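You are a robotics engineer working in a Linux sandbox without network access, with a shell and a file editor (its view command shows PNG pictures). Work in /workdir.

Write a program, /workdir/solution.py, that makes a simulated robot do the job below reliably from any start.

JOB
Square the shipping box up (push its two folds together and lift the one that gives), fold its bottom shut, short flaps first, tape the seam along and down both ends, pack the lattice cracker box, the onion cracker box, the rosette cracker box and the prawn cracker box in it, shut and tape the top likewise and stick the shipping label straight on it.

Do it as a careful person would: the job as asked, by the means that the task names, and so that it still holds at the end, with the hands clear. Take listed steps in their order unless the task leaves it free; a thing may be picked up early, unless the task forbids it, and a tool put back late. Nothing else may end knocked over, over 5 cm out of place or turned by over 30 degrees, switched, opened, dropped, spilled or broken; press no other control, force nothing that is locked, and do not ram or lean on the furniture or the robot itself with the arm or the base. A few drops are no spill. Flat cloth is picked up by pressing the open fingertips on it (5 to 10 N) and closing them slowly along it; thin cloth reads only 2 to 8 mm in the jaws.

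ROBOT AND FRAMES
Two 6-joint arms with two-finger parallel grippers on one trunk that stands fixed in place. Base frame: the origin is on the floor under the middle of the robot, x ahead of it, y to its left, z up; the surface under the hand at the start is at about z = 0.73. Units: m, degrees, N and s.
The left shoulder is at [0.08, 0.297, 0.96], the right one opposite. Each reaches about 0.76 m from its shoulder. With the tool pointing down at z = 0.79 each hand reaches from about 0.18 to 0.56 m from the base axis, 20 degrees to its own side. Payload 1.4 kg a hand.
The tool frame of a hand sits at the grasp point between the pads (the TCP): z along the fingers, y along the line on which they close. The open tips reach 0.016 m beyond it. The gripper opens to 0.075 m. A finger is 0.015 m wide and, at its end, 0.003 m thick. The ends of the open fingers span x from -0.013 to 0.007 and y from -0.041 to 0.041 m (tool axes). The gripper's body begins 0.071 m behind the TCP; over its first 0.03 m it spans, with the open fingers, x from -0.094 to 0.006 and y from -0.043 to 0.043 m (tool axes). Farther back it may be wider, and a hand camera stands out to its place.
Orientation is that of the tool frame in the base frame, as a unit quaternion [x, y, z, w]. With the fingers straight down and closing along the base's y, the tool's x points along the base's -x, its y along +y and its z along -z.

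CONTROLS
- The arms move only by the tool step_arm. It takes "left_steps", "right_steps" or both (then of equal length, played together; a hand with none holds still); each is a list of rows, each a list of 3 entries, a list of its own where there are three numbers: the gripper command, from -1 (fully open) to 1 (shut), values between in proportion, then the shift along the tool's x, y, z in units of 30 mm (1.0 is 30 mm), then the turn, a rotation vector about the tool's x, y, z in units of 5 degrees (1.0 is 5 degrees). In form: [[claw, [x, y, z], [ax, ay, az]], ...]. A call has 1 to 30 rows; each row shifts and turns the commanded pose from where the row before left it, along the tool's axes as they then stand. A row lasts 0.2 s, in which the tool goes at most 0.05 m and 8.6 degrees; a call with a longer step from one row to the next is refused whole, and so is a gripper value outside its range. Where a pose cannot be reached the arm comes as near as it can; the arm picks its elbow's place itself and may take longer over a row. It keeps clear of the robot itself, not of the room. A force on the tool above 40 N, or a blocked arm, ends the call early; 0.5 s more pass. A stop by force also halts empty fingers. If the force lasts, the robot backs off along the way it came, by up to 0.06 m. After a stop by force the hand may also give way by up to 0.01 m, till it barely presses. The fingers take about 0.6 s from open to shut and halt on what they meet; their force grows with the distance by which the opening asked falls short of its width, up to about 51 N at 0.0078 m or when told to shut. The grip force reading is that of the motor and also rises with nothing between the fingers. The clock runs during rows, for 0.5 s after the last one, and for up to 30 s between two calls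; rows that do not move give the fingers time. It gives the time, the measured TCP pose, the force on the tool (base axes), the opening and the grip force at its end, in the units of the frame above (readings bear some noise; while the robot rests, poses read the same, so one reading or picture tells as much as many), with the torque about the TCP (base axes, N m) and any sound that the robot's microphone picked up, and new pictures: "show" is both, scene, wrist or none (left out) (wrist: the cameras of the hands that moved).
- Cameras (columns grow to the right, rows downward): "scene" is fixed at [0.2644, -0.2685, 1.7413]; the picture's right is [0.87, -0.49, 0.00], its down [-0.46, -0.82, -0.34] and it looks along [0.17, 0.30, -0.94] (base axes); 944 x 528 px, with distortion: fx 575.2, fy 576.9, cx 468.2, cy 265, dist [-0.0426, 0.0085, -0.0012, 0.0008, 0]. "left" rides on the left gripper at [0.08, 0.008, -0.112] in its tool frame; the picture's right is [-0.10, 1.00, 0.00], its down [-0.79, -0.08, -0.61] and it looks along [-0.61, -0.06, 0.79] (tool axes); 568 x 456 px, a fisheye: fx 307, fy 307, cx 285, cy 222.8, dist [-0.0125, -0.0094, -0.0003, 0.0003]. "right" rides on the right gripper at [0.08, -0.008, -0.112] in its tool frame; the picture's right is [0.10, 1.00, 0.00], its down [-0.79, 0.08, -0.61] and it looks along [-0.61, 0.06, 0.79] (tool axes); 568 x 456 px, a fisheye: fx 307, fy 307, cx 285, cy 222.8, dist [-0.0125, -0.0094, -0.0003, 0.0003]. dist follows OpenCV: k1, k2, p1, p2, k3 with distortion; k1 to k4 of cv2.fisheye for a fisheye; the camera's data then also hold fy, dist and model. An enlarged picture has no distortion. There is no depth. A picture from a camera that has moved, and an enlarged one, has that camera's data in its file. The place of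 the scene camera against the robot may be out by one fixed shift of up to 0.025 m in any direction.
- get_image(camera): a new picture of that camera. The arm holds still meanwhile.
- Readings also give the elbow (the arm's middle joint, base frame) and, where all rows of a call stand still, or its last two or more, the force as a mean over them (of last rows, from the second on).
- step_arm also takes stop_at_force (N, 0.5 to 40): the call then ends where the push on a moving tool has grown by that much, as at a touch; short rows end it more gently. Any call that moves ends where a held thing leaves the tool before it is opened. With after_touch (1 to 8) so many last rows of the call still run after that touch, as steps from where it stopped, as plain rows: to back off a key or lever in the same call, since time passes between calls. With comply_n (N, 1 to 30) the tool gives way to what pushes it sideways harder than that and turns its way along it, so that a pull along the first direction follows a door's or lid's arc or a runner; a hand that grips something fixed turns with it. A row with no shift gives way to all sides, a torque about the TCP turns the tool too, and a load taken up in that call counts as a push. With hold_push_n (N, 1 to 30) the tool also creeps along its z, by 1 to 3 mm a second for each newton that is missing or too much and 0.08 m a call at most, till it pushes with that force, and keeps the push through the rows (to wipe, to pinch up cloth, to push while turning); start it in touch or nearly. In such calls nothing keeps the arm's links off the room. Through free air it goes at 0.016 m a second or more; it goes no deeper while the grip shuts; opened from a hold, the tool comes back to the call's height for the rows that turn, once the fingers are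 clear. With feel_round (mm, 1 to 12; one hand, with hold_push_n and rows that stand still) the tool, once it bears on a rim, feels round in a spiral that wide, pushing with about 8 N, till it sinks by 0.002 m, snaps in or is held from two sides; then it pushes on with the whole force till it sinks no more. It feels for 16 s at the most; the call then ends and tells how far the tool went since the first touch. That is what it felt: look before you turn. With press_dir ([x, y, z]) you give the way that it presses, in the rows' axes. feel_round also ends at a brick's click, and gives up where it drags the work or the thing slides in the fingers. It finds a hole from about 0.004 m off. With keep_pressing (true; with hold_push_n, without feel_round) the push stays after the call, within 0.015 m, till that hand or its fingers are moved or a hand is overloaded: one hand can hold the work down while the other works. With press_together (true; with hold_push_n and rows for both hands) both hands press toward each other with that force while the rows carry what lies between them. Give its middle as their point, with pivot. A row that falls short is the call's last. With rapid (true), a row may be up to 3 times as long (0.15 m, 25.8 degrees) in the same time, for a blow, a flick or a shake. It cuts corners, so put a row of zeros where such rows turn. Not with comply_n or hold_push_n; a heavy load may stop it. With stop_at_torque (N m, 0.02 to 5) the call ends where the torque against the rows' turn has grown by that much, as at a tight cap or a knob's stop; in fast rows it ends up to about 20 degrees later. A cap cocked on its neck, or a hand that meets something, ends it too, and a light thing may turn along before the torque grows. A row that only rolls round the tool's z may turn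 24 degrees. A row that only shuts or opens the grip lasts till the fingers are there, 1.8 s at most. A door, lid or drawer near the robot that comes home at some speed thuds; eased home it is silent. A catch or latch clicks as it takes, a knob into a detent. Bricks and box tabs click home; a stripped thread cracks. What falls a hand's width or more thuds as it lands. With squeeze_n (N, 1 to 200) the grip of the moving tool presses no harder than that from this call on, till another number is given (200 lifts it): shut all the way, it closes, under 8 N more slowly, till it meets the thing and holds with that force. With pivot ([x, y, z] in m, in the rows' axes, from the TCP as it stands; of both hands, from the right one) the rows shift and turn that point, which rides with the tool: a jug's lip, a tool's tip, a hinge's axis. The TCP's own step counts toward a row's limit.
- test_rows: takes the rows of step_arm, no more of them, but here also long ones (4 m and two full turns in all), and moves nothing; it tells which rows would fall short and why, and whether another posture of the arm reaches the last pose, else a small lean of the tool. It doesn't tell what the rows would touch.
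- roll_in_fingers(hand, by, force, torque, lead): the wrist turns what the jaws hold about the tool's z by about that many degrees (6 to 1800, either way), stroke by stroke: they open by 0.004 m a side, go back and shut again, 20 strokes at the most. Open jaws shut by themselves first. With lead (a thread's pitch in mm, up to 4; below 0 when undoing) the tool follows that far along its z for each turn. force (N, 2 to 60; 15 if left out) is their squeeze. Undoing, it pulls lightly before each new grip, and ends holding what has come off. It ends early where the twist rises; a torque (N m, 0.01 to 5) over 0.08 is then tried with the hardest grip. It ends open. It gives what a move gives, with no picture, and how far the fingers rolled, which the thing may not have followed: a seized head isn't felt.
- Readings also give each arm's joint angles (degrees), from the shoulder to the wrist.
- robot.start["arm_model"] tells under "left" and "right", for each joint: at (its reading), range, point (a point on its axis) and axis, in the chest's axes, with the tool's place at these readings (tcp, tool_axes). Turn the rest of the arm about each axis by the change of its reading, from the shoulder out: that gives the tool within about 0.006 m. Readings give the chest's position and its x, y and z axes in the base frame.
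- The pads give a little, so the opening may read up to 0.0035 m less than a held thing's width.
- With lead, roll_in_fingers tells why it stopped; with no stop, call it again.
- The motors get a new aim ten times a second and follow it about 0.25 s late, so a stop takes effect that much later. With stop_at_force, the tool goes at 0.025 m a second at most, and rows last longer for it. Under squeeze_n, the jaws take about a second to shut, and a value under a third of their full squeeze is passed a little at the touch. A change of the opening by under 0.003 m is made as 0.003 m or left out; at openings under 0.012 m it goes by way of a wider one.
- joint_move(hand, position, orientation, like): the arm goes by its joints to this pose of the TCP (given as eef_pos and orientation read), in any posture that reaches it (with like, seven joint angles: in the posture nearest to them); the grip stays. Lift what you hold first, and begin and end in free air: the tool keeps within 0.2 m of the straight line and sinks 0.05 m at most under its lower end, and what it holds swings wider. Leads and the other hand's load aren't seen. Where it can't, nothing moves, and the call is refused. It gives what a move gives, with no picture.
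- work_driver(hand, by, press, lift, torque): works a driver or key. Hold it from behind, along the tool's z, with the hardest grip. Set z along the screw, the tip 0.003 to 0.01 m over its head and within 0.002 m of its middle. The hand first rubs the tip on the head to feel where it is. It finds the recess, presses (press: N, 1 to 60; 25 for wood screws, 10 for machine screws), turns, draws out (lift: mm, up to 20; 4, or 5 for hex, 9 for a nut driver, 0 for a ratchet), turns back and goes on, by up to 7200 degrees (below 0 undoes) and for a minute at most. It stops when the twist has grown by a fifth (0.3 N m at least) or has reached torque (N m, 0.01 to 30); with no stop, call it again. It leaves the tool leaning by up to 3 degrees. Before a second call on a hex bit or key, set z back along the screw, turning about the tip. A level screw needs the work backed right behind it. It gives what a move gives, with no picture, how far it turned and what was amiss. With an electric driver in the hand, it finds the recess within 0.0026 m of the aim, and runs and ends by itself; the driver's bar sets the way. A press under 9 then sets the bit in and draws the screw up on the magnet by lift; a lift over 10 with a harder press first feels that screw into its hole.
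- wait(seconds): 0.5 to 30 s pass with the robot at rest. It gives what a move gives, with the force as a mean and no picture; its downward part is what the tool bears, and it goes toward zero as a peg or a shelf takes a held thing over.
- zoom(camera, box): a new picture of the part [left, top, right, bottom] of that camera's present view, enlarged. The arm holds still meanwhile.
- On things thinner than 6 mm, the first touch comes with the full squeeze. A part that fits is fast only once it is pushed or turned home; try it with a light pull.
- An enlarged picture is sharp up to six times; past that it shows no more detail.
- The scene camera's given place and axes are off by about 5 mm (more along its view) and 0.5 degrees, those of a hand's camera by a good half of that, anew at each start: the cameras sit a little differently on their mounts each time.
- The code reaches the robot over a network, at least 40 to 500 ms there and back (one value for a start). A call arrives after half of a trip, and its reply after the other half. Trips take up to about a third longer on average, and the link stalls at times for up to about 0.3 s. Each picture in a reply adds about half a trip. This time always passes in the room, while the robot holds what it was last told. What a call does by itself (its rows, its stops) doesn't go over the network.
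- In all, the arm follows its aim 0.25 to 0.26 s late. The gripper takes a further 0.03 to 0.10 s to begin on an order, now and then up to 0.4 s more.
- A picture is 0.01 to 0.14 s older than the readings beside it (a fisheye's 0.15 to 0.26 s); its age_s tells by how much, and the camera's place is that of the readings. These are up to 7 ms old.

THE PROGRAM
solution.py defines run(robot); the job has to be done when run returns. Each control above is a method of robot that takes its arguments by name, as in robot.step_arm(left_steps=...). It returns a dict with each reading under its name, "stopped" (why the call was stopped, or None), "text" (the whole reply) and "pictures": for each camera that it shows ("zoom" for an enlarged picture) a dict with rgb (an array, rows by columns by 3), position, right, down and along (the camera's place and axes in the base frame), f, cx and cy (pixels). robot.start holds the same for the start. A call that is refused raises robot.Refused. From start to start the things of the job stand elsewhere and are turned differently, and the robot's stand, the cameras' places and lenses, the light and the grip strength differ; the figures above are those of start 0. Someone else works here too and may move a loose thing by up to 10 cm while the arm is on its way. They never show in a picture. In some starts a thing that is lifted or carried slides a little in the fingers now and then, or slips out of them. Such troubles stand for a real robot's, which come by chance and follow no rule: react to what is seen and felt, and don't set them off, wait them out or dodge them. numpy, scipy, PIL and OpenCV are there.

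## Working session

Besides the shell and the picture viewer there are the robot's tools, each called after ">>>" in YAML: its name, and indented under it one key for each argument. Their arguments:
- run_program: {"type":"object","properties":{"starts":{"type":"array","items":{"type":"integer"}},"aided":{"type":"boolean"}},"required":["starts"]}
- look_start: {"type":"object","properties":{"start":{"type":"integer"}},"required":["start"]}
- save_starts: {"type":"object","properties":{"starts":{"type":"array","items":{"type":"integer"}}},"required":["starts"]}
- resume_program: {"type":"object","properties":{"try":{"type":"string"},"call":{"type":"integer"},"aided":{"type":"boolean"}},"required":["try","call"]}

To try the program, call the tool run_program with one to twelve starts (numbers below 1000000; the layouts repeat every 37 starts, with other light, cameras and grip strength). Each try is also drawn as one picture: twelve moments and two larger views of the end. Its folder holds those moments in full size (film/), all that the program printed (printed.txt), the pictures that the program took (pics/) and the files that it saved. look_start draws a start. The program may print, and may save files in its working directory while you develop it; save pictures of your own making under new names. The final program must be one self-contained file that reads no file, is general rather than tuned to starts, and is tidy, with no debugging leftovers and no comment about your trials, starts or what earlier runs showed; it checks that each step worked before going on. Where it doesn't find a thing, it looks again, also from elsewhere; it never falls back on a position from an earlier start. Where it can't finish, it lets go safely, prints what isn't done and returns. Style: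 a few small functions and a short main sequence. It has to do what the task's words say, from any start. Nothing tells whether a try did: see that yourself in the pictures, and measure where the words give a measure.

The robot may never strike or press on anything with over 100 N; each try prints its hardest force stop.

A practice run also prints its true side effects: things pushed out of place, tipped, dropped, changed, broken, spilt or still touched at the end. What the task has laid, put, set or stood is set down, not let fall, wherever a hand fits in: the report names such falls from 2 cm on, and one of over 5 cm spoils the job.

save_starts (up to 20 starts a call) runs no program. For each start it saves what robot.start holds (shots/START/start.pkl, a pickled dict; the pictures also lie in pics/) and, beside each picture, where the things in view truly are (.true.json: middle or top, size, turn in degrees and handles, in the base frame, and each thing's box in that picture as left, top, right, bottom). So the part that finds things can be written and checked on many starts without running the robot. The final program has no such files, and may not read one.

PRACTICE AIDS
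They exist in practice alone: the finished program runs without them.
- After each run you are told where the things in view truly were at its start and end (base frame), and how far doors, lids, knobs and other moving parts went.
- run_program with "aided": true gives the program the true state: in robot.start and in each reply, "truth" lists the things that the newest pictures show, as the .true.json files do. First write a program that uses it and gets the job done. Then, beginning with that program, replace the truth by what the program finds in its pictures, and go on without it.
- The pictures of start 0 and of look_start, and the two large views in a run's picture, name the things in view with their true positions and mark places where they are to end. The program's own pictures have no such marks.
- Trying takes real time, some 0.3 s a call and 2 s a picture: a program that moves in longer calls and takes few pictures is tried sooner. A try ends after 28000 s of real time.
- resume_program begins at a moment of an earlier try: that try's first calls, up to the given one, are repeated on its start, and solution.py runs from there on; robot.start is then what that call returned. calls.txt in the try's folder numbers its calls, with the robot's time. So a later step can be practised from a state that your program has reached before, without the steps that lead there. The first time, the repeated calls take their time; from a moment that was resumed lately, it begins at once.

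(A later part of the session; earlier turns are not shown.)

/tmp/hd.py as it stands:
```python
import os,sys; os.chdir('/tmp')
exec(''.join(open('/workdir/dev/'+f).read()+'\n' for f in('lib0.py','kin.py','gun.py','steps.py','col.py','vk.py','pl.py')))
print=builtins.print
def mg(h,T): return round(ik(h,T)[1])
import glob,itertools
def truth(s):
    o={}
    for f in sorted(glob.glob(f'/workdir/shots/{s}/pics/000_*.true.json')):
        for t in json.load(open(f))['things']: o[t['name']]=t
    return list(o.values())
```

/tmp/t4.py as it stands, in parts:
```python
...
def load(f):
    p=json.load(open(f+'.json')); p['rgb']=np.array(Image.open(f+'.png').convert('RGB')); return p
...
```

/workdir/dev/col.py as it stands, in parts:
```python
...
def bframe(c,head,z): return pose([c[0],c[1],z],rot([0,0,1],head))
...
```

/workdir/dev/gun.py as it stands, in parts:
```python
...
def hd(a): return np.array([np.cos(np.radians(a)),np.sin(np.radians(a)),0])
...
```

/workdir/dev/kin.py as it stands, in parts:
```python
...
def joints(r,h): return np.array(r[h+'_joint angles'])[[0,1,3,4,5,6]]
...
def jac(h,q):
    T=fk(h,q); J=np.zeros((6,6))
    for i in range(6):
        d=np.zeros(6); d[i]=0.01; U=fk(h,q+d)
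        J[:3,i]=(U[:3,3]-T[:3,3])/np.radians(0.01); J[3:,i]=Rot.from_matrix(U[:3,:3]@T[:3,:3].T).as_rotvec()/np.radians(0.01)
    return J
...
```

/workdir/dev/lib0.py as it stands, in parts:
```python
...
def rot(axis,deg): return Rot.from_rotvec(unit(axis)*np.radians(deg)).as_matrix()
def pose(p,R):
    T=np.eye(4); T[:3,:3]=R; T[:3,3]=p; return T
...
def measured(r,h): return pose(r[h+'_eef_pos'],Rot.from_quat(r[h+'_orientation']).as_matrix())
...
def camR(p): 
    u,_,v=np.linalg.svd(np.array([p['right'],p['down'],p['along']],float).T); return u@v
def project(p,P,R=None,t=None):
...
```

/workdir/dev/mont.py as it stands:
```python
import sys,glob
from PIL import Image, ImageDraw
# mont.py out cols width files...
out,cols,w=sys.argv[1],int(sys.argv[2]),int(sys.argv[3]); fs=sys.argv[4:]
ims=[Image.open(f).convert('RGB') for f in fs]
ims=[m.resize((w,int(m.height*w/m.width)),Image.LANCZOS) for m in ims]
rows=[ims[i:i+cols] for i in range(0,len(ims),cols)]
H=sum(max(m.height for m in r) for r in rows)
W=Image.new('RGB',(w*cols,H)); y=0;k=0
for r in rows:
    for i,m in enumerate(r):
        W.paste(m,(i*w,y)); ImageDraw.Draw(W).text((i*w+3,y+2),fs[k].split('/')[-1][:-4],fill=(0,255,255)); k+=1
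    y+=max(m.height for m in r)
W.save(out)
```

>>> run_program:
  starts: [25,3,13,29]
  aided: true

```text
start 25: the program ran to its end; ended at 199 s after 94 calls; force stops 0; side effects: none; picture: runs/084_start25/film.png
truly, at the start (base frame, m): shipping box middle [0.487, -0.078, 0.732], turned -96.0 degrees; lattice cracker box middle [0.438, 0.198, 0.749], turned -59.0 degrees; shipping box inside top [0.443, -0.074, 0.813], turned -96.0 degrees; onion cracker box middle [0.428, 0.38, 0.749], turned -116.0 degrees; rosette cracker box middle [0.608, 0.143, 0.749], turned 148.0 degrees; prawn cracker box middle [0.547, 0.274, 0.749], turned -74.0 degrees; shipping label middle [0.665, 0.283, 0.805], turned -54.0 degrees; shipping box left bottom flap middle [0.403, -0.04, 0.738], turned to 0.0 degrees (shut 90.0, open 0.0); shipping box front bottom flap middle [0.396, -0.069, 0.732], turned to 0.0 degrees (shut 90.0, open 0.0); shipping box back bottom flap middle [0.381, -0.229, 0.741], turned to 0.0 degrees (shut 90.0, open 0.0); shipping box left wall middle [0.49, -0.048, 0.738], turned to 2.0 degrees (shut 90.0, open 0.0); shipping box back wall middle [0.472, -0.238, 0.741], turned to 178.0 degrees (shut 90.0, open 0.0); label feeder middle [0.686, 0.298, 0.767], turned -54.0 degrees; shipping box left top flap middle [0.577, -0.057, 0.738], turned to 0.0 degrees (shut 90.0, open 0.0); shipping box front top flap middle [0.578, -0.087, 0.732], turned to 0.0 degrees (shut 90.0, open 0.0); shipping box back top flap middle [0.562, -0.247, 0.741], turned to 0.0 degrees (shut 90.0, open 0.0)
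truly, at the end (base frame, m): shipping box middle [0.487, -0.078, 0.732], turned -96.0 degrees; lattice cracker box middle [0.438, 0.198, 0.749], turned -59.0 degrees; shipping box inside top [0.443, -0.074, 0.813], turned -96.0 degrees; onion cracker box middle [0.428, 0.38, 0.749], turned -116.0 degrees; rosette cracker box middle [0.608, 0.143, 0.749], turned 148.0 degrees; prawn cracker box middle [0.547, 0.274, 0.749], turned -74.0 degrees; shipping label middle [0.665, 0.283, 0.805], turned -54.0 degrees; label feeder middle [0.686, 0.298, 0.767], turned -54.0 degrees
truly, parts that move: shipping box left bottom flap turns from 90 (shut) to 0 (open) degrees: 0 at the start, 0 to 0 on the way, 0 at the end; shipping box front bottom flap turns from 90 (shut) to 0 (open) degrees: 0 at the start, 0 to 0 on the way, 0 at the end; shipping box back bottom flap turns from 90 (shut) to 0 (open) degrees: 0 at the start, 0 to 0 on the way, 0 at the end; shipping box left wall turns from 90 (shut) to 0 (open) degrees: 2 at the start, 2 to 2 on the way, 2 at the end; shipping box back wall turns from 90 (shut) to 0 (open) degrees: 178 at the start, 178 to 178 on the way, 178 at the end; shipping box left top flap turns from 90 (shut) to 0 (open) degrees: 0 at the start, 0 to 0 on the way, 0 at the end; shipping box front top flap turns from 90 (shut) to 0 (open) degrees: 0 at the start, 0 to 0 on the way, 0 at the end; shipping box back top flap turns from 90 (shut) to 0 (open) degrees: 0 at the start, 0 to 0 on the way, 0 at the end

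start 3: the program ran to its end; ended at 181 s after 94 calls; force stops 0; side effects: none; picture: runs/084_start3/film.png
truly, at the start (base frame, m): shipping box middle [0.496, -0.051, 0.732], turned -70.0 degrees; lattice cracker box middle [0.39, 0.188, 0.749], turned -113.0 degrees; shipping box inside top [0.454, -0.066, 0.813], turned -70.0 degrees; onion cracker box middle [0.387, 0.364, 0.749], turned -160.0 degrees; rosette cracker box middle [0.508, 0.14, 0.749], turned 65.0 degrees; prawn cracker box middle [0.522, 0.268, 0.749], turned 59.0 degrees; shipping label middle [0.644, 0.243, 0.805], turned -107.0 degrees; shipping box left bottom flap middle [0.404, -0.052, 0.738], turned to 0.0 degrees (shut 90.0, open 0.0); shipping box front bottom flap middle [0.41, -0.082, 0.732], turned to 0.0 degrees (shut 90.0, open 0.0); shipping box left wall middle [0.486, -0.022, 0.738], turned to 2.0 degrees (shut 90.0, open 0.0); shipping box back bottom flap middle [0.465, -0.232, 0.741], turned to 0.0 degrees (shut 90.0, open 0.0); shipping box left top flap middle [0.568, 0.007, 0.738], turned to 0.0 degrees (shut 90.0, open 0.0); shipping box front top flap middle [0.582, -0.02, 0.732], turned to 0.0 degrees (shut 90.0, open 0.0); label feeder middle [0.669, 0.235, 0.767], turned -107.0 degrees; shipping box back wall middle [0.55, -0.201, 0.741], turned to 178.0 degrees (shut 90.0, open 0.0); shipping box back top flap middle [0.636, -0.17, 0.741], turned to 0.0 degrees (shut 90.0, open 0.0)
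truly, at the end (base frame, m): shipping box middle [0.496, -0.051, 0.732], turned -70.0 degrees; lattice cracker box middle [0.39, 0.188, 0.749], turned -113.0 degrees; shipping box inside top [0.454, -0.066, 0.813], turned -70.0 degrees; onion cracker box middle [0.387, 0.364, 0.749], turned -160.0 degrees; rosette cracker box middle [0.508, 0.14, 0.749], turned 65.0 degrees; prawn cracker box middle [0.522, 0.268, 0.749], turned 59.0 degrees; shipping label middle [0.644, 0.243, 0.805], turned -107.0 degrees; label feeder middle [0.669, 0.235, 0.767], turned -107.0 degrees
truly, parts that move: shipping box left bottom flap turns from 90 (shut) to 0 (open) degrees: 0 at the start, 0 to 0 on the way, 0 at the end; shipping box front bottom flap turns from 90 (shut) to 0 (open) degrees: 0 at the start, 0 to 0 on the way, 0 at the end; shipping box left wall turns from 90 (shut) to 0 (open) degrees: 2 at the start, 2 to 2 on the way, 2 at the end; shipping box back bottom flap turns from 90 (shut) to 0 (open) degrees: 0 at the start, 0 to 0 on the way, 0 at the end; shipping box left top flap turns from 90 (shut) to 0 (open) degrees: 0 at the start, 0 to 0 on the way, 0 at the end; shipping box front top flap turns from 90 (shut) to 0 (open) degrees: 0 at the start, 0 to 0 on the way, 0 at the end; shipping box back wall turns from 90 (shut) to 0 (open) degrees: 178 at the start, 178 to 178 on the way, 178 at the end; shipping box back top flap turns from 90 (shut) to 0 (open) degrees: 0 at the start, 0 to 0 on the way, 0 at the end

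start 13: the program ran to its end; ended at 183 s after 94 calls; force stops 0; side effects: none; picture: runs/084_start13/film.png
truly, at the start (base frame, m): shipping box middle [0.5, -0.088, 0.732], turned -90.0 degrees; lattice cracker box middle [0.341, 0.084, 0.749], turned 92.0 degrees; shipping box inside top [0.455, -0.088, 0.813], turned -90.0 degrees; onion cracker box middle [0.418, 0.271, 0.749], turned -81.0 degrees; rosette cracker box middle [0.499, 0.101, 0.749], turned 15.0 degrees; prawn cracker box middle [0.505, 0.321, 0.749], turned 78.0 degrees; shipping label middle [0.625, 0.162, 0.805], turned -90.0 degrees; shipping box left bottom flap middle [0.413, -0.058, 0.738], turned to 0.0 degrees (shut 90.0, open 0.0); shipping box front bottom flap middle [0.409, -0.088, 0.732], turned to 0.0 degrees (shut 90.0, open 0.0); shipping box back bottom flap middle [0.409, -0.248, 0.741], turned to 0.0 degrees (shut 90.0, open 0.0); shipping box left wall middle [0.5, -0.058, 0.738], turned to 2.0 degrees (shut 90.0, open 0.0); shipping box back wall middle [0.5, -0.248, 0.741], turned to 178.0 degrees (shut 90.0, open 0.0); shipping box left top flap middle [0.587, -0.058, 0.738], turned to 0.0 degrees (shut 90.0, open 0.0); shipping box front top flap middle [0.591, -0.088, 0.732], turned to 0.0 degrees (shut 90.0, open 0.0); shipping box back top flap middle [0.591, -0.248, 0.741], turned to 0.0 degrees (shut 90.0, open 0.0); label feeder middle [0.651, 0.162, 0.767], turned -90.0 degrees
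truly, at the end (base frame, m): shipping box middle [0.5, -0.088, 0.732], turned -90.0 degrees; lattice cracker box middle [0.341, 0.084, 0.749], turned 92.0 degrees; shipping box inside top [0.455, -0.088, 0.813], turned -90.0 degrees; onion cracker box middle [0.418, 0.271, 0.749], turned -81.0 degrees; rosette cracker box middle [0.499, 0.101, 0.749], turned 15.0 degrees; prawn cracker box middle [0.505, 0.321, 0.749], turned 78.0 degrees; shipping label middle [0.625, 0.162, 0.805], turned -90.0 degrees; label feeder middle [0.651, 0.162, 0.767], turned -90.0 degrees; shipping box right bottom flap middle [0.413, -0.278, 0.735], turned to -0.0 degrees (shut 90.0, open 0.0)
truly, parts that move: shipping box left bottom flap turns from 90 (shut) to 0 (open) degrees: 0 at the start, 0 to 0 on the way, 0 at the end; shipping box front bottom flap turns from 90 (shut) to 0 (open) degrees: 0 at the start, 0 to 0 on the way, 0 at the end; shipping box back bottom flap turns from 90 (shut) to 0 (open) degrees: 0 at the start, 0 to 0 on the way, 0 at the end; shipping box left wall turns from 90 (shut) to 0 (open) degrees: 2 at the start, 2 to 2 on the way, 2 at the end; shipping box back wall turns from 90 (shut) to 0 (open) degrees: 178 at the start, 178 to 178 on the way, 178 at the end; shipping box left top flap turns from 90 (shut) to 0 (open) degrees: 0 at the start, 0 to 0 on the way, 0 at the end; shipping box front top flap turns from 90 (shut) to 0 (open) degrees: 0 at the start, 0 to 0 on the way, 0 at the end; shipping box back top flap turns from 90 (shut) to 0 (open) degrees: 0 at the start, 0 to 0 on the way, 0 at the end

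start 29: the program ran to its end; ended at 172 s after 94 calls; force stops 0; side effects: none; picture: runs/084_start29/film.png
truly, at the start (base frame, m): lattice cracker box middle [0.44, 0.127, 0.749], turned 135.0 degrees; shipping box inside top [0.463, -0.121, 0.813], turned -88.0 degrees; onion cracker box middle [0.45, 0.325, 0.749], turned -159.0 degrees; rosette cracker box middle [0.584, 0.082, 0.749], turned 151.0 degrees; prawn cracker box middle [0.558, 0.2, 0.749], turned 20.0 degrees; shipping label middle [0.729, 0.07, 0.805], turned -122.0 degrees; shipping box left bottom flap middle [0.419, -0.092, 0.738], turned to 0.0 degrees (shut 90.0, open 0.0); shipping box front bottom flap middle [0.417, -0.123, 0.732], turned to 0.0 degrees (shut 90.0, open 0.0); shipping box left wall middle [0.507, -0.089, 0.738], turned to 2.0 degrees (shut 90.0, open 0.0); shipping box back bottom flap middle [0.423, -0.282, 0.741], turned to 0.0 degrees (shut 90.0, open 0.0); shipping box left top flap middle [0.594, -0.085, 0.738], turned to 0.0 degrees (shut 90.0, open 0.0); shipping box back wall middle [0.515, -0.279, 0.741], turned to 178.0 degrees (shut 90.0, open 0.0); shipping box front top flap middle [0.599, -0.115, 0.732], turned to 0.0 degrees (shut 90.0, open 0.0); shipping box back top flap middle [0.606, -0.275, 0.741], turned to 0.0 degrees (shut 90.0, open 0.0)
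truly, at the end (base frame, m): shipping box middle [0.508, -0.119, 0.732], turned -88.0 degrees; lattice cracker box middle [0.44, 0.127, 0.749], turned 135.0 degrees; shipping box inside top [0.463, -0.121, 0.813], turned -88.0 degrees; onion cracker box middle [0.45, 0.325, 0.749], turned -159.0 degrees; rosette cracker box middle [0.584, 0.082, 0.749], turned 151.0 degrees; prawn cracker box middle [0.558, 0.2, 0.749], turned 20.0 degrees; shipping label middle [0.729, 0.07, 0.805], turned -122.0 degrees; shipping box right bottom flap middle [0.429, -0.312, 0.735], turned to -0.0 degrees (shut 90.0, open 0.0)
truly, parts that move: shipping box left bottom flap turns from 90 (shut) to 0 (open) degrees: 0 at the start, 0 to 0 on the way, 0 at the end; shipping box front bottom flap turns from 90 (shut) to 0 (open) degrees: 0 at the start, 0 to 0 on the way, 0 at the end; shipping box left wall turns from 90 (shut) to 0 (open) degrees: 2 at the start, 2 to 2 on the way, 2 at the end; shipping box back bottom flap turns from 90 (shut) to 0 (open) degrees: 0 at the start, 0 to 0 on the way, 0 at the end; shipping box left top flap turns from 90 (shut) to 0 (open) degrees: 0 at the start, 0 to 0 on the way, 0 at the end; shipping box back wall turns from 90 (shut) to 0 (open) degrees: 178 at the start, 178 to 178 on the way, 178 at the end; shipping box front top flap turns from 90 (shut) to 0 (open) degrees: 0 at the start, 0 to 0 on the way, 0 at the end; shipping box back top flap turns from 90 (shut) to 0 (open) degrees: 0 at the start, 0 to 0 on the way, 0 at the end
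```

```bash
cd /workdir; ls runs | tail -4; ls runs/084*/ runs/084*/pics | head -24; cat runs/084*/log.txt | head
```

```text
084_start13
084_start25
084_start29
084_start3
runs/084_start13/:
cal.pkl
calls.txt
cmds.pkl
film
film.png
log.txt
pics
printed.txt
solution.py

runs/084_start13/pics:
000_left.json
000_left.png
000_right.json
000_right.png
000_scene.json
000_scene.png
001_scene.json
001_scene.png
005_scene.json
005_scene.png
007_left.json
007_left.png
STOPPED stopped in row 15 (left hand): the arm was blocked (forearm on something outside); the commanded pose is now the measured one
STOPPED stopped in row 4 (left hand): the arm was blocked; the commanded pose is now the measured one
STOPPED stopped in row 14 (left hand): the arm was blocked (hand on something outside); the commanded pose is now the measured one
STOPPED stopped in row 16 (left hand): the arm was blocked (forearm on something outside); the commanded pose is now the measured one
STOPPED stopped in row 17 (left hand): the arm was blocked (forearm on something outside); the commanded pose is now the measured one
STOPPED stopped in row 15 (left hand): the arm was blocked (forearm on something outside); the commanded pose is now the measured one
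STOPPED stopped in row 15 (left hand): the arm was blocked (forearm on something outside); the commanded pose is now the measured one
STOPPED stopped in row 8 (left hand): the arm was blocked; the commanded pose is now the measured one
STOPPED stopped in row 16 (left hand): the arm was blocked (forearm on something outside); the commanded pose is now the measured one
```

```bash
cd /workdir
grep -c STOPPED runs/084*/log.txt; cat > /tmp/c1.py <<'EOF'
exec(open('/tmp/hd.py').read())
from scipy.optimize import least_squares
def corners(t):
    s=np.array(t['size'])/2; return np.array([[a,b,c] for a in(-1,1) for b in(-1,1) for c in(-1,1)])*s@rot(Z,t['yaw']).T+t['centre']
OUT=[]
for d in sorted(glob.glob('/workdir/runs/084*')):
  D=pickle.load(open(d+'/cal.pkl','rb'))
  for k,(h,x,r) in enumerate(D):
    p=r['pictures'][h]; W,H=(944,528) if h=='scene' else (568,456)
    th=[t for t in r['truth'] if 'box' in t and 'size' in t and t.get('tilt',0)==0 and 'inside' not in t['name'] and 'wall' not in t['name'] and 'flap' not in t['name'] and t['name']!='shipping box']
    R0=camR(p)
    def res(z):
        R=Rot.from_rotvec(z[:3]).as_matrix()@R0; o=[]
        for t in th:
            uv=project(p,corners(t),R,p['position']+z[3:]); bx=np.array(t['box'],float); ok=np.array([bx[0]>0,bx[1]>0,bx[2]<W-1,bx[3]<H-1])
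            o+=list((np.r_[uv.min(0),uv.max(0)]-bx)[ok])
        return np.r_[o,z[3:]/0.03]
    if len(th)<3: continue
    f=least_squares(res,np.zeros(6),loss='cauchy',x_scale=[.01]*3+[.003]*3); sd=np.sqrt(np.diag(np.linalg.inv(f.jac.T@f.jac)))*0.6
    if h=='scene': print(d[-7:],'scene',np.degrees(f.x[:3]).round(1),(f.x[3:]*1000).round(),(sd[3:]*1000).round(1),np.median(np.abs(f.fun)).round(2)); continue
    T=measured(x,h); dR=Rot.from_rotvec(f.x[:3]).as_matrix(); c=np.array(p['position']); tipe=c+f.x[3:]+dR@(T[:3,3]-c)-T[:3,3]
    OUT.append((d,h,joints(x,h),T,f.x,f.jac,c,x['cmd']))
    if d.endswith('25') : print(h[0],k,len(th),'res %.2f'%np.median(np.abs(f.fun)),'rot(tool)',(np.degrees(f.x[:3])@T[:3,:3]).round(1),'tcp',(tipe*1000).round().astype(int),'sd',(sd[3:].max()*1000).round(1),'q',joints(x,h).round().astype(int))
pickle.dump(OUT,open('/tmp/cal_out.pkl','wb'))
EOF
python3 /tmp/c1.py
```

```text
runs/084_start13/log.txt:3
runs/084_start25/log.txt:2
runs/084_start29/log.txt:2
runs/084_start3/log.txt:2
```

```bash
cd /workdir; python3 - <<'EOF'
import pickle
D=pickle.load(open('runs/084_start25/cal.pkl','rb'))
print(len(D)); print(D[3][2]['truth'][:2], list(D[3][2]))
EOF
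ls runs/084_start25/pics | grep true | head -3
```

```text
45
[{'name': 'shipping box', 'centre': [0.487, -0.078, 0.732], 'size': [0.22, 0.101, 0.004], 'yaw': -96.0, 'tilt': 0, 'foot_top_z': [0.73, 0.733]}, {'name': 'lattice cracker box', 'centre': [0.438, 0.198, 0.749], 'size': [0.085, 0.054, 0.038], 'yaw': -59.0, 'tilt': 0, 'foot_top_z': [0.73, 0.768]}] ['stopped', 'text', 'taken', 'truth', 'pictures']
```

```bash
cd /workdir; python3 dev/mont.py pics/a.png 4 480 $(ls runs/084_start3/pics/*_left.png | sed -n '2,5p') $(ls runs/084_start3/pics/*_right.png | sed -n '2,5p')
```

```text
(no output)
```

View /workdir/pics/a.png

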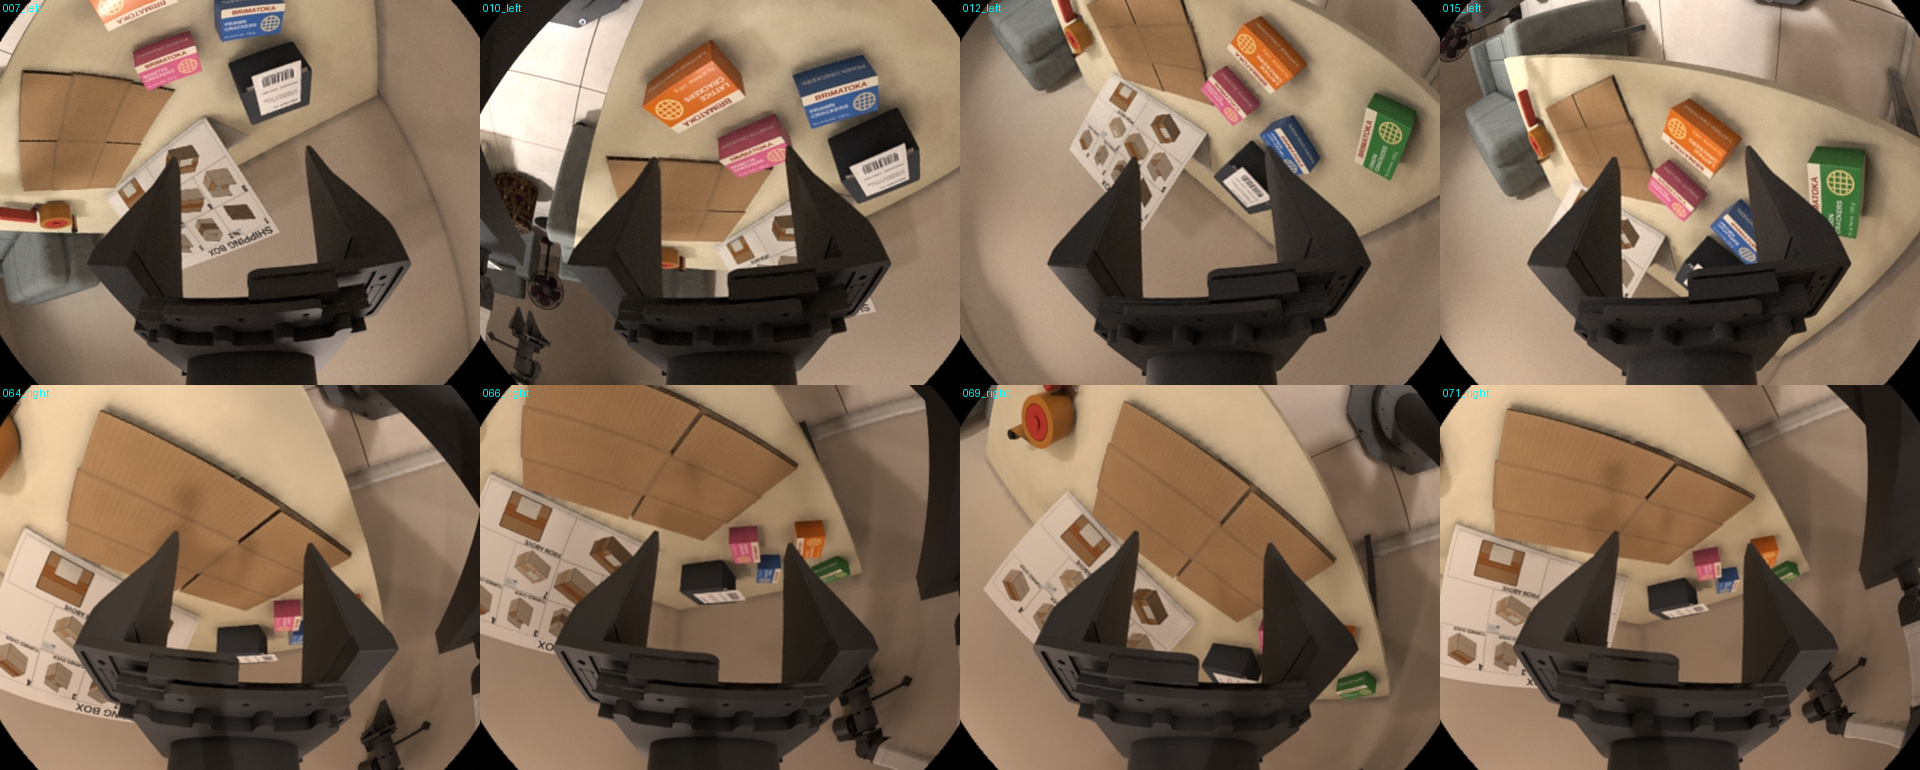

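```bash
cd /workdir; cat > /tmp/c2.py <<'EOF'
exec(open('/tmp/hd.py').read())
from scipy.optimize import least_squares
def corners(t):
    s=np.array(t['size'])/2; return np.array([[a,b,c] for a in(-1,1) for b in(-1,1) for c in(-1,1)])*s@rot(Z,t['yaw']).T+t['centre']
CAM={}
for s in range(37):
    d=pickle.load(open(f'/workdir/shots/{s}/start.pkl','rb'))
    for cam in('scene','left','right'):
        p=d['pictures'][cam]; H,W=p['rgb'].shape[:2]; R0=camR(p)
        th=[t for t in json.load(open(f'/workdir/shots/{s}/pics/000_{cam}.true.json'))['things'] if 'box' in t and ('cracker' in t['name'] or 'feeder' in t['name'] or t['name'] in('shipping label','shipping box'))]
        def res(z):
            R=Rot.from_rotvec(z[:3]).as_matrix()@R0; o=[]
            for t in th:
                uv=project(p,corners(t),R,p['position']+z[3:]); bx=np.array(t['box'],float); ok=np.array([bx[0]>0,bx[1]>0,bx[2]<W-1,bx[3]<H-1])
                o+=list((np.r_[uv.min(0),uv.max(0)]-bx)[ok])
            return np.r_[o,z[3:]/0.03,z[:3]/(0.02 if cam=='scene' else 0.1)]
        if len(th)<3: continue
        f=least_squares(res,np.zeros(6),loss='cauchy',x_scale=[.01]*3+[.003]*3); CAM[s,cam]=(Rot.from_rotvec(f.x[:3]).as_matrix()@R0,p['position']+f.x[3:])
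        if s<12: print(s,cam[0],len(th),np.degrees(f.x[:3]).round(1),(f.x[3:]*1000).round().astype(int),np.median(np.abs(f.fun)).round(1),end=' | ')
    if s<12: print()
pickle.dump(CAM,open('/tmp/cams.pkl','wb'))
print(np.array([pickle.load(open(f'/workdir/shots/{s}/start.pkl','rb'))['pictures']['scene']['position']+[0] for s in range(37)])[:,:3].round(2).T)
print([ (round(pickle.load(open(f'/workdir/shots/{s}/start.pkl','rb'))['pictures']['scene']['f']),round(pickle.load(open(f'/workdir/shots/{s}/start.pkl','rb'))['pictures']['left']['f'])) for s in range(0,37,3)])
EOF
python3 /tmp/c2.py
```

```text
0 s 5 [-0.5 -0.4  0.4] [ -7 -14   2] 0.3 | 0 l 7 [-4.5  0.3 -0.7] [ 9 30  0] 0.8 | 0 r 6 [ 2.7 -1.1 -1.2] [-8  5 -6] 0.5 | 
1 s 6 [-0.2  0.2 -0.3] [14  2  2] 0.4 | 1 l 7 [-3.9 -5.7  2. ] [-20  -1 -15] 0.7 | 1 r 5 [-1.3 -1.7  2.1] [ 0  0 -6] 0.4 | 
2 s 6 [-0.7 -0.2 -0.2] [  1 -10   6] 0.4 | 2 l 6 [-0.9  2.5 -4.8] [ 1 16  6] 0.5 | 2 r 5 [-1.4  3.6  1. ] [25 -9  8] 0.3 | 
3 s 6 [-0.1  0.2 -0.2] [ 9 -8 -2] 0.5 | 3 l 7 [-2.3 -0.9  1.4] [ 0  8 -3] 0.7 | 3 r 5 [-3.7 -0.6 -0.4] [ 1 -1  1] 0.6 | 
4 s 6 [-0.  -0.5 -0.4] [ 7  7 10] 0.3 | 4 l 7 [-1.8 -2.   5.9] [ -6 -10  -9] 0.8 | 4 r 6 [-0.2 -4.  -1. ] [-21  10   1] 0.7 | 
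5 s 6 [ 0.1  0.  -0. ] [13  3  1] 0.3 | 5 l 7 [-0.2 -0.9  1.1] [-18  14 -13] 1.1 | 5 r 4 [-2.4  0.7 -1.3] [ 2  5 18] 0.4 | 
6 s 6 [-0.1 -0.1 -0.5] [22  8 -7] 0.4 | 6 l 6 [2.1 1.7 1.3] [ 5 -6 -4] 0.4 | 6 r 6 [ 0.9  0.8 -0.4] [ 2 -1  7] 0.6 | 
7 s 6 [0.5 0.6 0.4] [-14   9  -7] 0.4 | 7 l 6 [0.9 0.2 1.7] [-4 -2  2] 0.4 | 7 r 5 [-0.3 -2.8  2.4] [-13  11  -2] 0.5 | 
8 s 6 [-0.1 -0.4 -0.2] [ 6  4 12] 0.3 | 8 l 7 [-1.1  1.4  0.2] [10 11  0] 0.5 | 8 r 6 [-1.9  0.5 -0.6] [ 7  0 14] 0.6 | 
9 s 5 [0.1 0.2 0.1] [-5  4  2] 0.2 | 9 l 5 [ 0.3  2.6 -0.4] [ 2  3 15] 0.4 | 9 r 3 [ 0.3  0.  -5.3] [-3 16 16] 0.5 | 
10 s 3 [-0.1  0.1  0.2] [-18  14 -11] 0.3 | 10 l 7 [ 1.5 -2.5 -3.9] [ -2  17 -10] 0.9 | 10 r 6 [ 3.9 -3.6 -6.7] [-10  16 -23] 0.9 | 
11 s 6 [ 0.2 -0.2  0.4] [ 7  5 -1] 0.4 | 11 l 7 [-2.3  0.6  3.2] [0 2 5] 0.5 | 11 r 6 [ 4.5 -1.8 -0.8] [-12   2 -24] 0.7 | 
[[ 0.26  0.24  0.34  0.19  0.23  0.4  -0.2   0.23  0.28  0.26  0.19  0.14  0.25  0.12  0.35  0.31  0.08  0.05  0.24  0.24  0.12  0.07  0.07  0.18  0.29  0.33  0.28  0.09  0.59  0.38  0.28 -0.19
   0.29  0.34  0.3   0.32  0.28]
 [-0.27  0.02  0.14 -0.19 -0.21  0.26 -0.2  -0.22 -0.2   0.2  -0.36 -0.36 -0.17 -0.35 -0.26  0.   -0.27  0.2   0.12 -0.31 -0.3   0.07  0.2   0.24 -0.8   0.06 -0.11 -0.35  0.18 -0.21 -0.19 -0.48
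  -0.19 -0.11  0.23 -0.23  0.18]
 [ 1.74  1.81  1.8   1.72  2.09  1.77  2.09  1.74  1.74  2.15  1.74  2.08  1.79  2.08  1.78  1.83  2.1   2.07  1.79  1.73  2.08  2.22  2.09  2.16  1.43  1.8   1.79  2.08  1.82  1.78  1.74  1.5
   1.77  1.76  2.12  1.75  1.81]]
[(575, 307), (577, 307), (675, 307), (675, 307), (642, 307), (531, 307), (507, 307), (675, 307), (598, 307), (675, 307), (628, 307), (520, 307), (488, 307)]
```

```bash
cd /workdir; cat > /tmp/c3.py <<'EOF'
exec(open('/tmp/hd.py').read())
import matplotlib; matplotlib.use('Agg'); import matplotlib.pyplot as plt
CAM=pickle.load(open('/tmp/cams.pkl','rb')); rng=np.random.default_rng(0)
def feat(rgb):
    L=np.log(cv2.GaussianBlur(rgb.astype(np.float32),(0,0),0.8)+4); return np.stack([L[...,0]-L[...,1],L[...,1]-L[...,2],L.mean(-1)],-1)
S={}; TB=[]
for s in range(37):
    d=pickle.load(open(f'/workdir/shots/{s}/start.pkl','rb')); T={t['name']:t for t in truth(s)}
    for cam in('scene','left','right'):
        if (s,cam) not in CAM: continue
        p=d['pictures'][cam]; F=feat(p['rgb']); H,W=F.shape[:2]
        def samp(P):
            uv=project(p,P,*CAM[s,cam]).round().astype(int); ok=(uv>=0).all(1)&(uv[:,0]<W)&(uv[:,1]<H); uv=uv[ok]; return F[uv[:,1],uv[:,0]]
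        i=T['shipping box inside']; B=bframe(i['top'],i['yaw'],0.74)@pose([0.08,0.045,0],np.eye(3))
        ring=np.c_[rng.uniform(-.3,.3,3000),rng.uniform(-.15,.25,3000),np.full(3000,-0.01)]; ring=ring[(np.abs(ring[:,0])>0.2)|(np.abs(ring[:,1])>0.14)]
        tb=samp(ring@B[:3,:3].T+B[:3,3]); tb=tb[tb[:,2]>np.percentile(tb[:,2],50)]; t0=np.median(tb,0); TB.append(t0)
        S.setdefault('table',[]).append(tb[:60]-t0)
        S.setdefault('card',[]).append(samp(np.c_[rng.uniform(-.18,.18,60),rng.uniform(-.12,.12,60),np.zeros(60)]@B[:3,:3].T+B[:3,3])-t0)
        for n,t in T.items():
            if 'cracker' in n:
                S.setdefault(n.split()[0],[]).append(samp((rng.uniform(-.45,.45,(40,3))*t['size'])@rot(Z,t['yaw']).T+t['centre'])-t0)
        S.setdefault('all',[]).append(F[rng.integers(0,H,150),rng.integers(0,W,150)]-t0)
TB=np.array(TB); print(TB.min(0),TB.max(0))
fig,ax=plt.subplots(1,2,figsize=(15,7))
for n,c in(('all','lightgrey'),('lattice','orange'),('onion','g'),('rosette','m'),('prawn','b'),('card','brown'),('table','y')):
    X=np.vstack(S[n]); ax[0].plot(X[:,0],X[:,1],'.',ms=2,c=c); ax[1].plot(X[:,0],X[:,2],'.',ms=2,c=c)
for a in ax: a.grid()
plt.tight_layout(); plt.savefig('/workdir/pics/a.png',dpi=90)
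EOF
python3 /tmp/c3.py 2>&1 | tail -3
```

```text
    import matplotlib; matplotlib.use('Agg'); import matplotlib.pyplot as plt
    ^^^^^^^^^^^^^^^^^
ModuleNotFoundError: No module named 'matplotlib'
```

```bash
cd /workdir; cat > /tmp/plt.py <<'EOF'
def scatter(sets,xr,yr,size=(700,600),step=0.25):
    im=np.full((size[1],size[0],3),255,np.uint8); f=lambda x,y:(int((x-xr[0])/(xr[1]-xr[0])*size[0]),int((yr[1]-y)/(yr[1]-yr[0])*size[1]))
    for x in np.arange(np.ceil(xr[0]/step)*step,xr[1],step): cv2.line(im,f(x,yr[0]),f(x,yr[1]),(225,225,225)); cv2.putText(im,'%g'%round(x,3),f(x,yr[0]+0.01*(yr[1]-yr[0])),0,0.35,(0,0,0))
    for y in np.arange(np.ceil(yr[0]/step)*step,yr[1],step): cv2.line(im,f(xr[0],y),f(xr[1],y),(225,225,225)); cv2.putText(im,'%g'%round(y,3),f(xr[0],y),0,0.35,(0,0,0))
    for X,c in sets:
        for x,y in X: cv2.circle(im,f(x,y),1,c,-1)
    return im
EOF
python3 - <<'EOF'
s=open('/tmp/c3.py').read().replace("import matplotlib; matplotlib.use('Agg'); import matplotlib.pyplot as plt","exec(open('/tmp/plt.py').read())")
s=s[:s.index('fig,ax')]+'''
C=(('all',(190,190,190)),('lattice',(255,140,0)),('onion',(0,160,0)),('rosette',(255,0,200)),('prawn',(0,0,255)),('card',(110,50,10)),('table',(200,200,0)))
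Image.fromarray(np.hstack([scatter([(np.vstack(S[n])[:,[0,1]],c) for n,c in C],(-1.2,1.3),(-1.1,1.2)),scatter([(np.vstack(S[n])[:,[0,2]],c) for n,c in C],(-1.2,1.3),(-2.5,0.5))])).save('/workdir/pics/a.png')
'''
open('/tmp/c3.py','w').write(s)
EOF
python3 /tmp/c3.py 2>&1 | tail -3
```

```text
[-0.0092  0.1336  4.897 ] [0.1667 0.2915 5.5003]
```

View /workdir/pics/a.png

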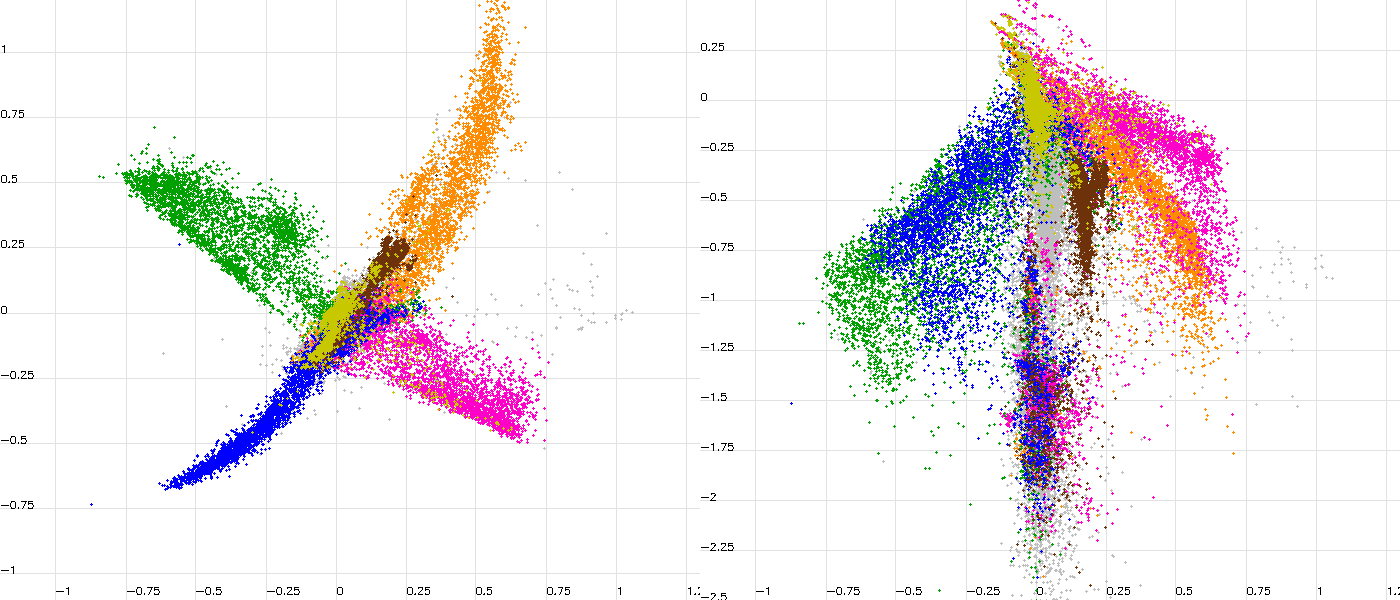

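```bash
cd /workdir; cat > /tmp/c4.py <<'EOF'
exec(open('/tmp/hd.py').read())
T=truth(13)
for t in T:
    if 'shipping box' in t['name'] or 'gun' in t['name']: print({k:v for k,v in t.items() if k not in('box','shut','open')})
EOF
python3 /tmp/c4.py | cut -c1-330; python3 - <<'EOF'
from PIL import Image
a=Image.open('/workdir/runs/084_start3/pics/064_right.png').crop((60,0,460,290)).resize((800,580),Image.LANCZOS)
b=Image.open('/workdir/runs/084_start3/pics/010_left.png').crop((170,30,500,270)).resize((797,580),Image.LANCZOS)
o=Image.new('RGB',(1600,580)); o.paste(a,(0,0)); o.paste(b,(800,0)); o.save('/workdir/pics/a.png')
EOF
```

```text
{'name': 'shipping box', 'centre': [0.5, -0.088, 0.732], 'size': [0.22, 0.101, 0.004], 'yaw': -90.0, 'tilt': 0, 'foot_top_z': [0.73, 0.733]}
{'name': 'shipping box inside', 'top': [0.455, -0.088, 0.813], 'size': [0.208, 0.148], 'yaw': -90.0}
{'name': 'shipping box left bottom flap', 'centre': [0.413, -0.058, 0.738], 'handles': [[0.38, -0.084, 0.739]], 'moves': 'turns', 'axis': [0.0, -1.0, 0.03], 'pivot': [0.453, -0.058, 0.738], 'now': 0.0, 'shut_open': [90.0, 0.0]}
{'name': 'shipping box front bottom flap', 'centre': [0.409, -0.088, 0.732], 'handles': [[0.376, -0.052, 0.732]], 'moves': 'turns', 'axis': [0.0, 1.0, 0.0], 'pivot': [0.449, -0.088, 0.732], 'now': 0.0, 'shut_open': [90.0, 0.0]}
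{'name': 'shipping box back bottom flap', 'centre': [0.409, -0.248, 0.741], 'handles': [[0.376, -0.284, 0.741]], 'moves': 'turns', 'axis': [0.0, -1.0, 0.0], 'pivot': [0.449, -0.248, 0.741], 'now': 0.0, 'shut_open': [90.0, 0.0]}
{'name': 'shipping box left wall', 'centre': [0.5, -0.058, 0.738], 'moves': 'turns', 'axis': [-1.0, 0.0, 0.0], 'pivot': [0.5, -0.138, 0.739], 'now': 2.0, 'shut_open': [90.0, 0.0]}
{'name': 'shipping box back wall', 'centre': [0.5, -0.248, 0.741], 'moves': 'turns', 'axis': [-1.0, 0.0, 0.0], 'pivot': [0.5, -0.358, 0.739], 'now': 178.0, 'shut_open': [90.0, 0.0]}
{'name': 'shipping box left top flap', 'centre': [0.587, -0.058, 0.738], 'handles': [[0.62, -0.058, 0.738]], 'moves': 'turns', 'axis': [0.0, 1.0, -0.03], 'pivot': [0.547, -0.058, 0.738], 'now': 0.0, 'shut_open': [90.0, 0.0]}
{'name': 'shipping box front top flap', 'centre': [0.591, -0.088, 0.732], 'handles': [[0.624, -0.088, 0.732]], 'moves': 'turns', 'axis': [0.0, -1.0, 0.0], 'pivot': [0.551, -0.088, 0.732], 'now': 0.0, 'shut_open': [90.0, 0.0]}
{'name': 'shipping box back top flap', 'centre': [0.591, -0.248, 0.741], 'handles': [[0.624, -0.248, 0.741]], 'moves': 'turns', 'axis': [0.0, 1.0, 0.0], 'pivot': [0.551, -0.248, 0.741], 'now': 0.0, 'shut_open': [90.0, 0.0]}
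```

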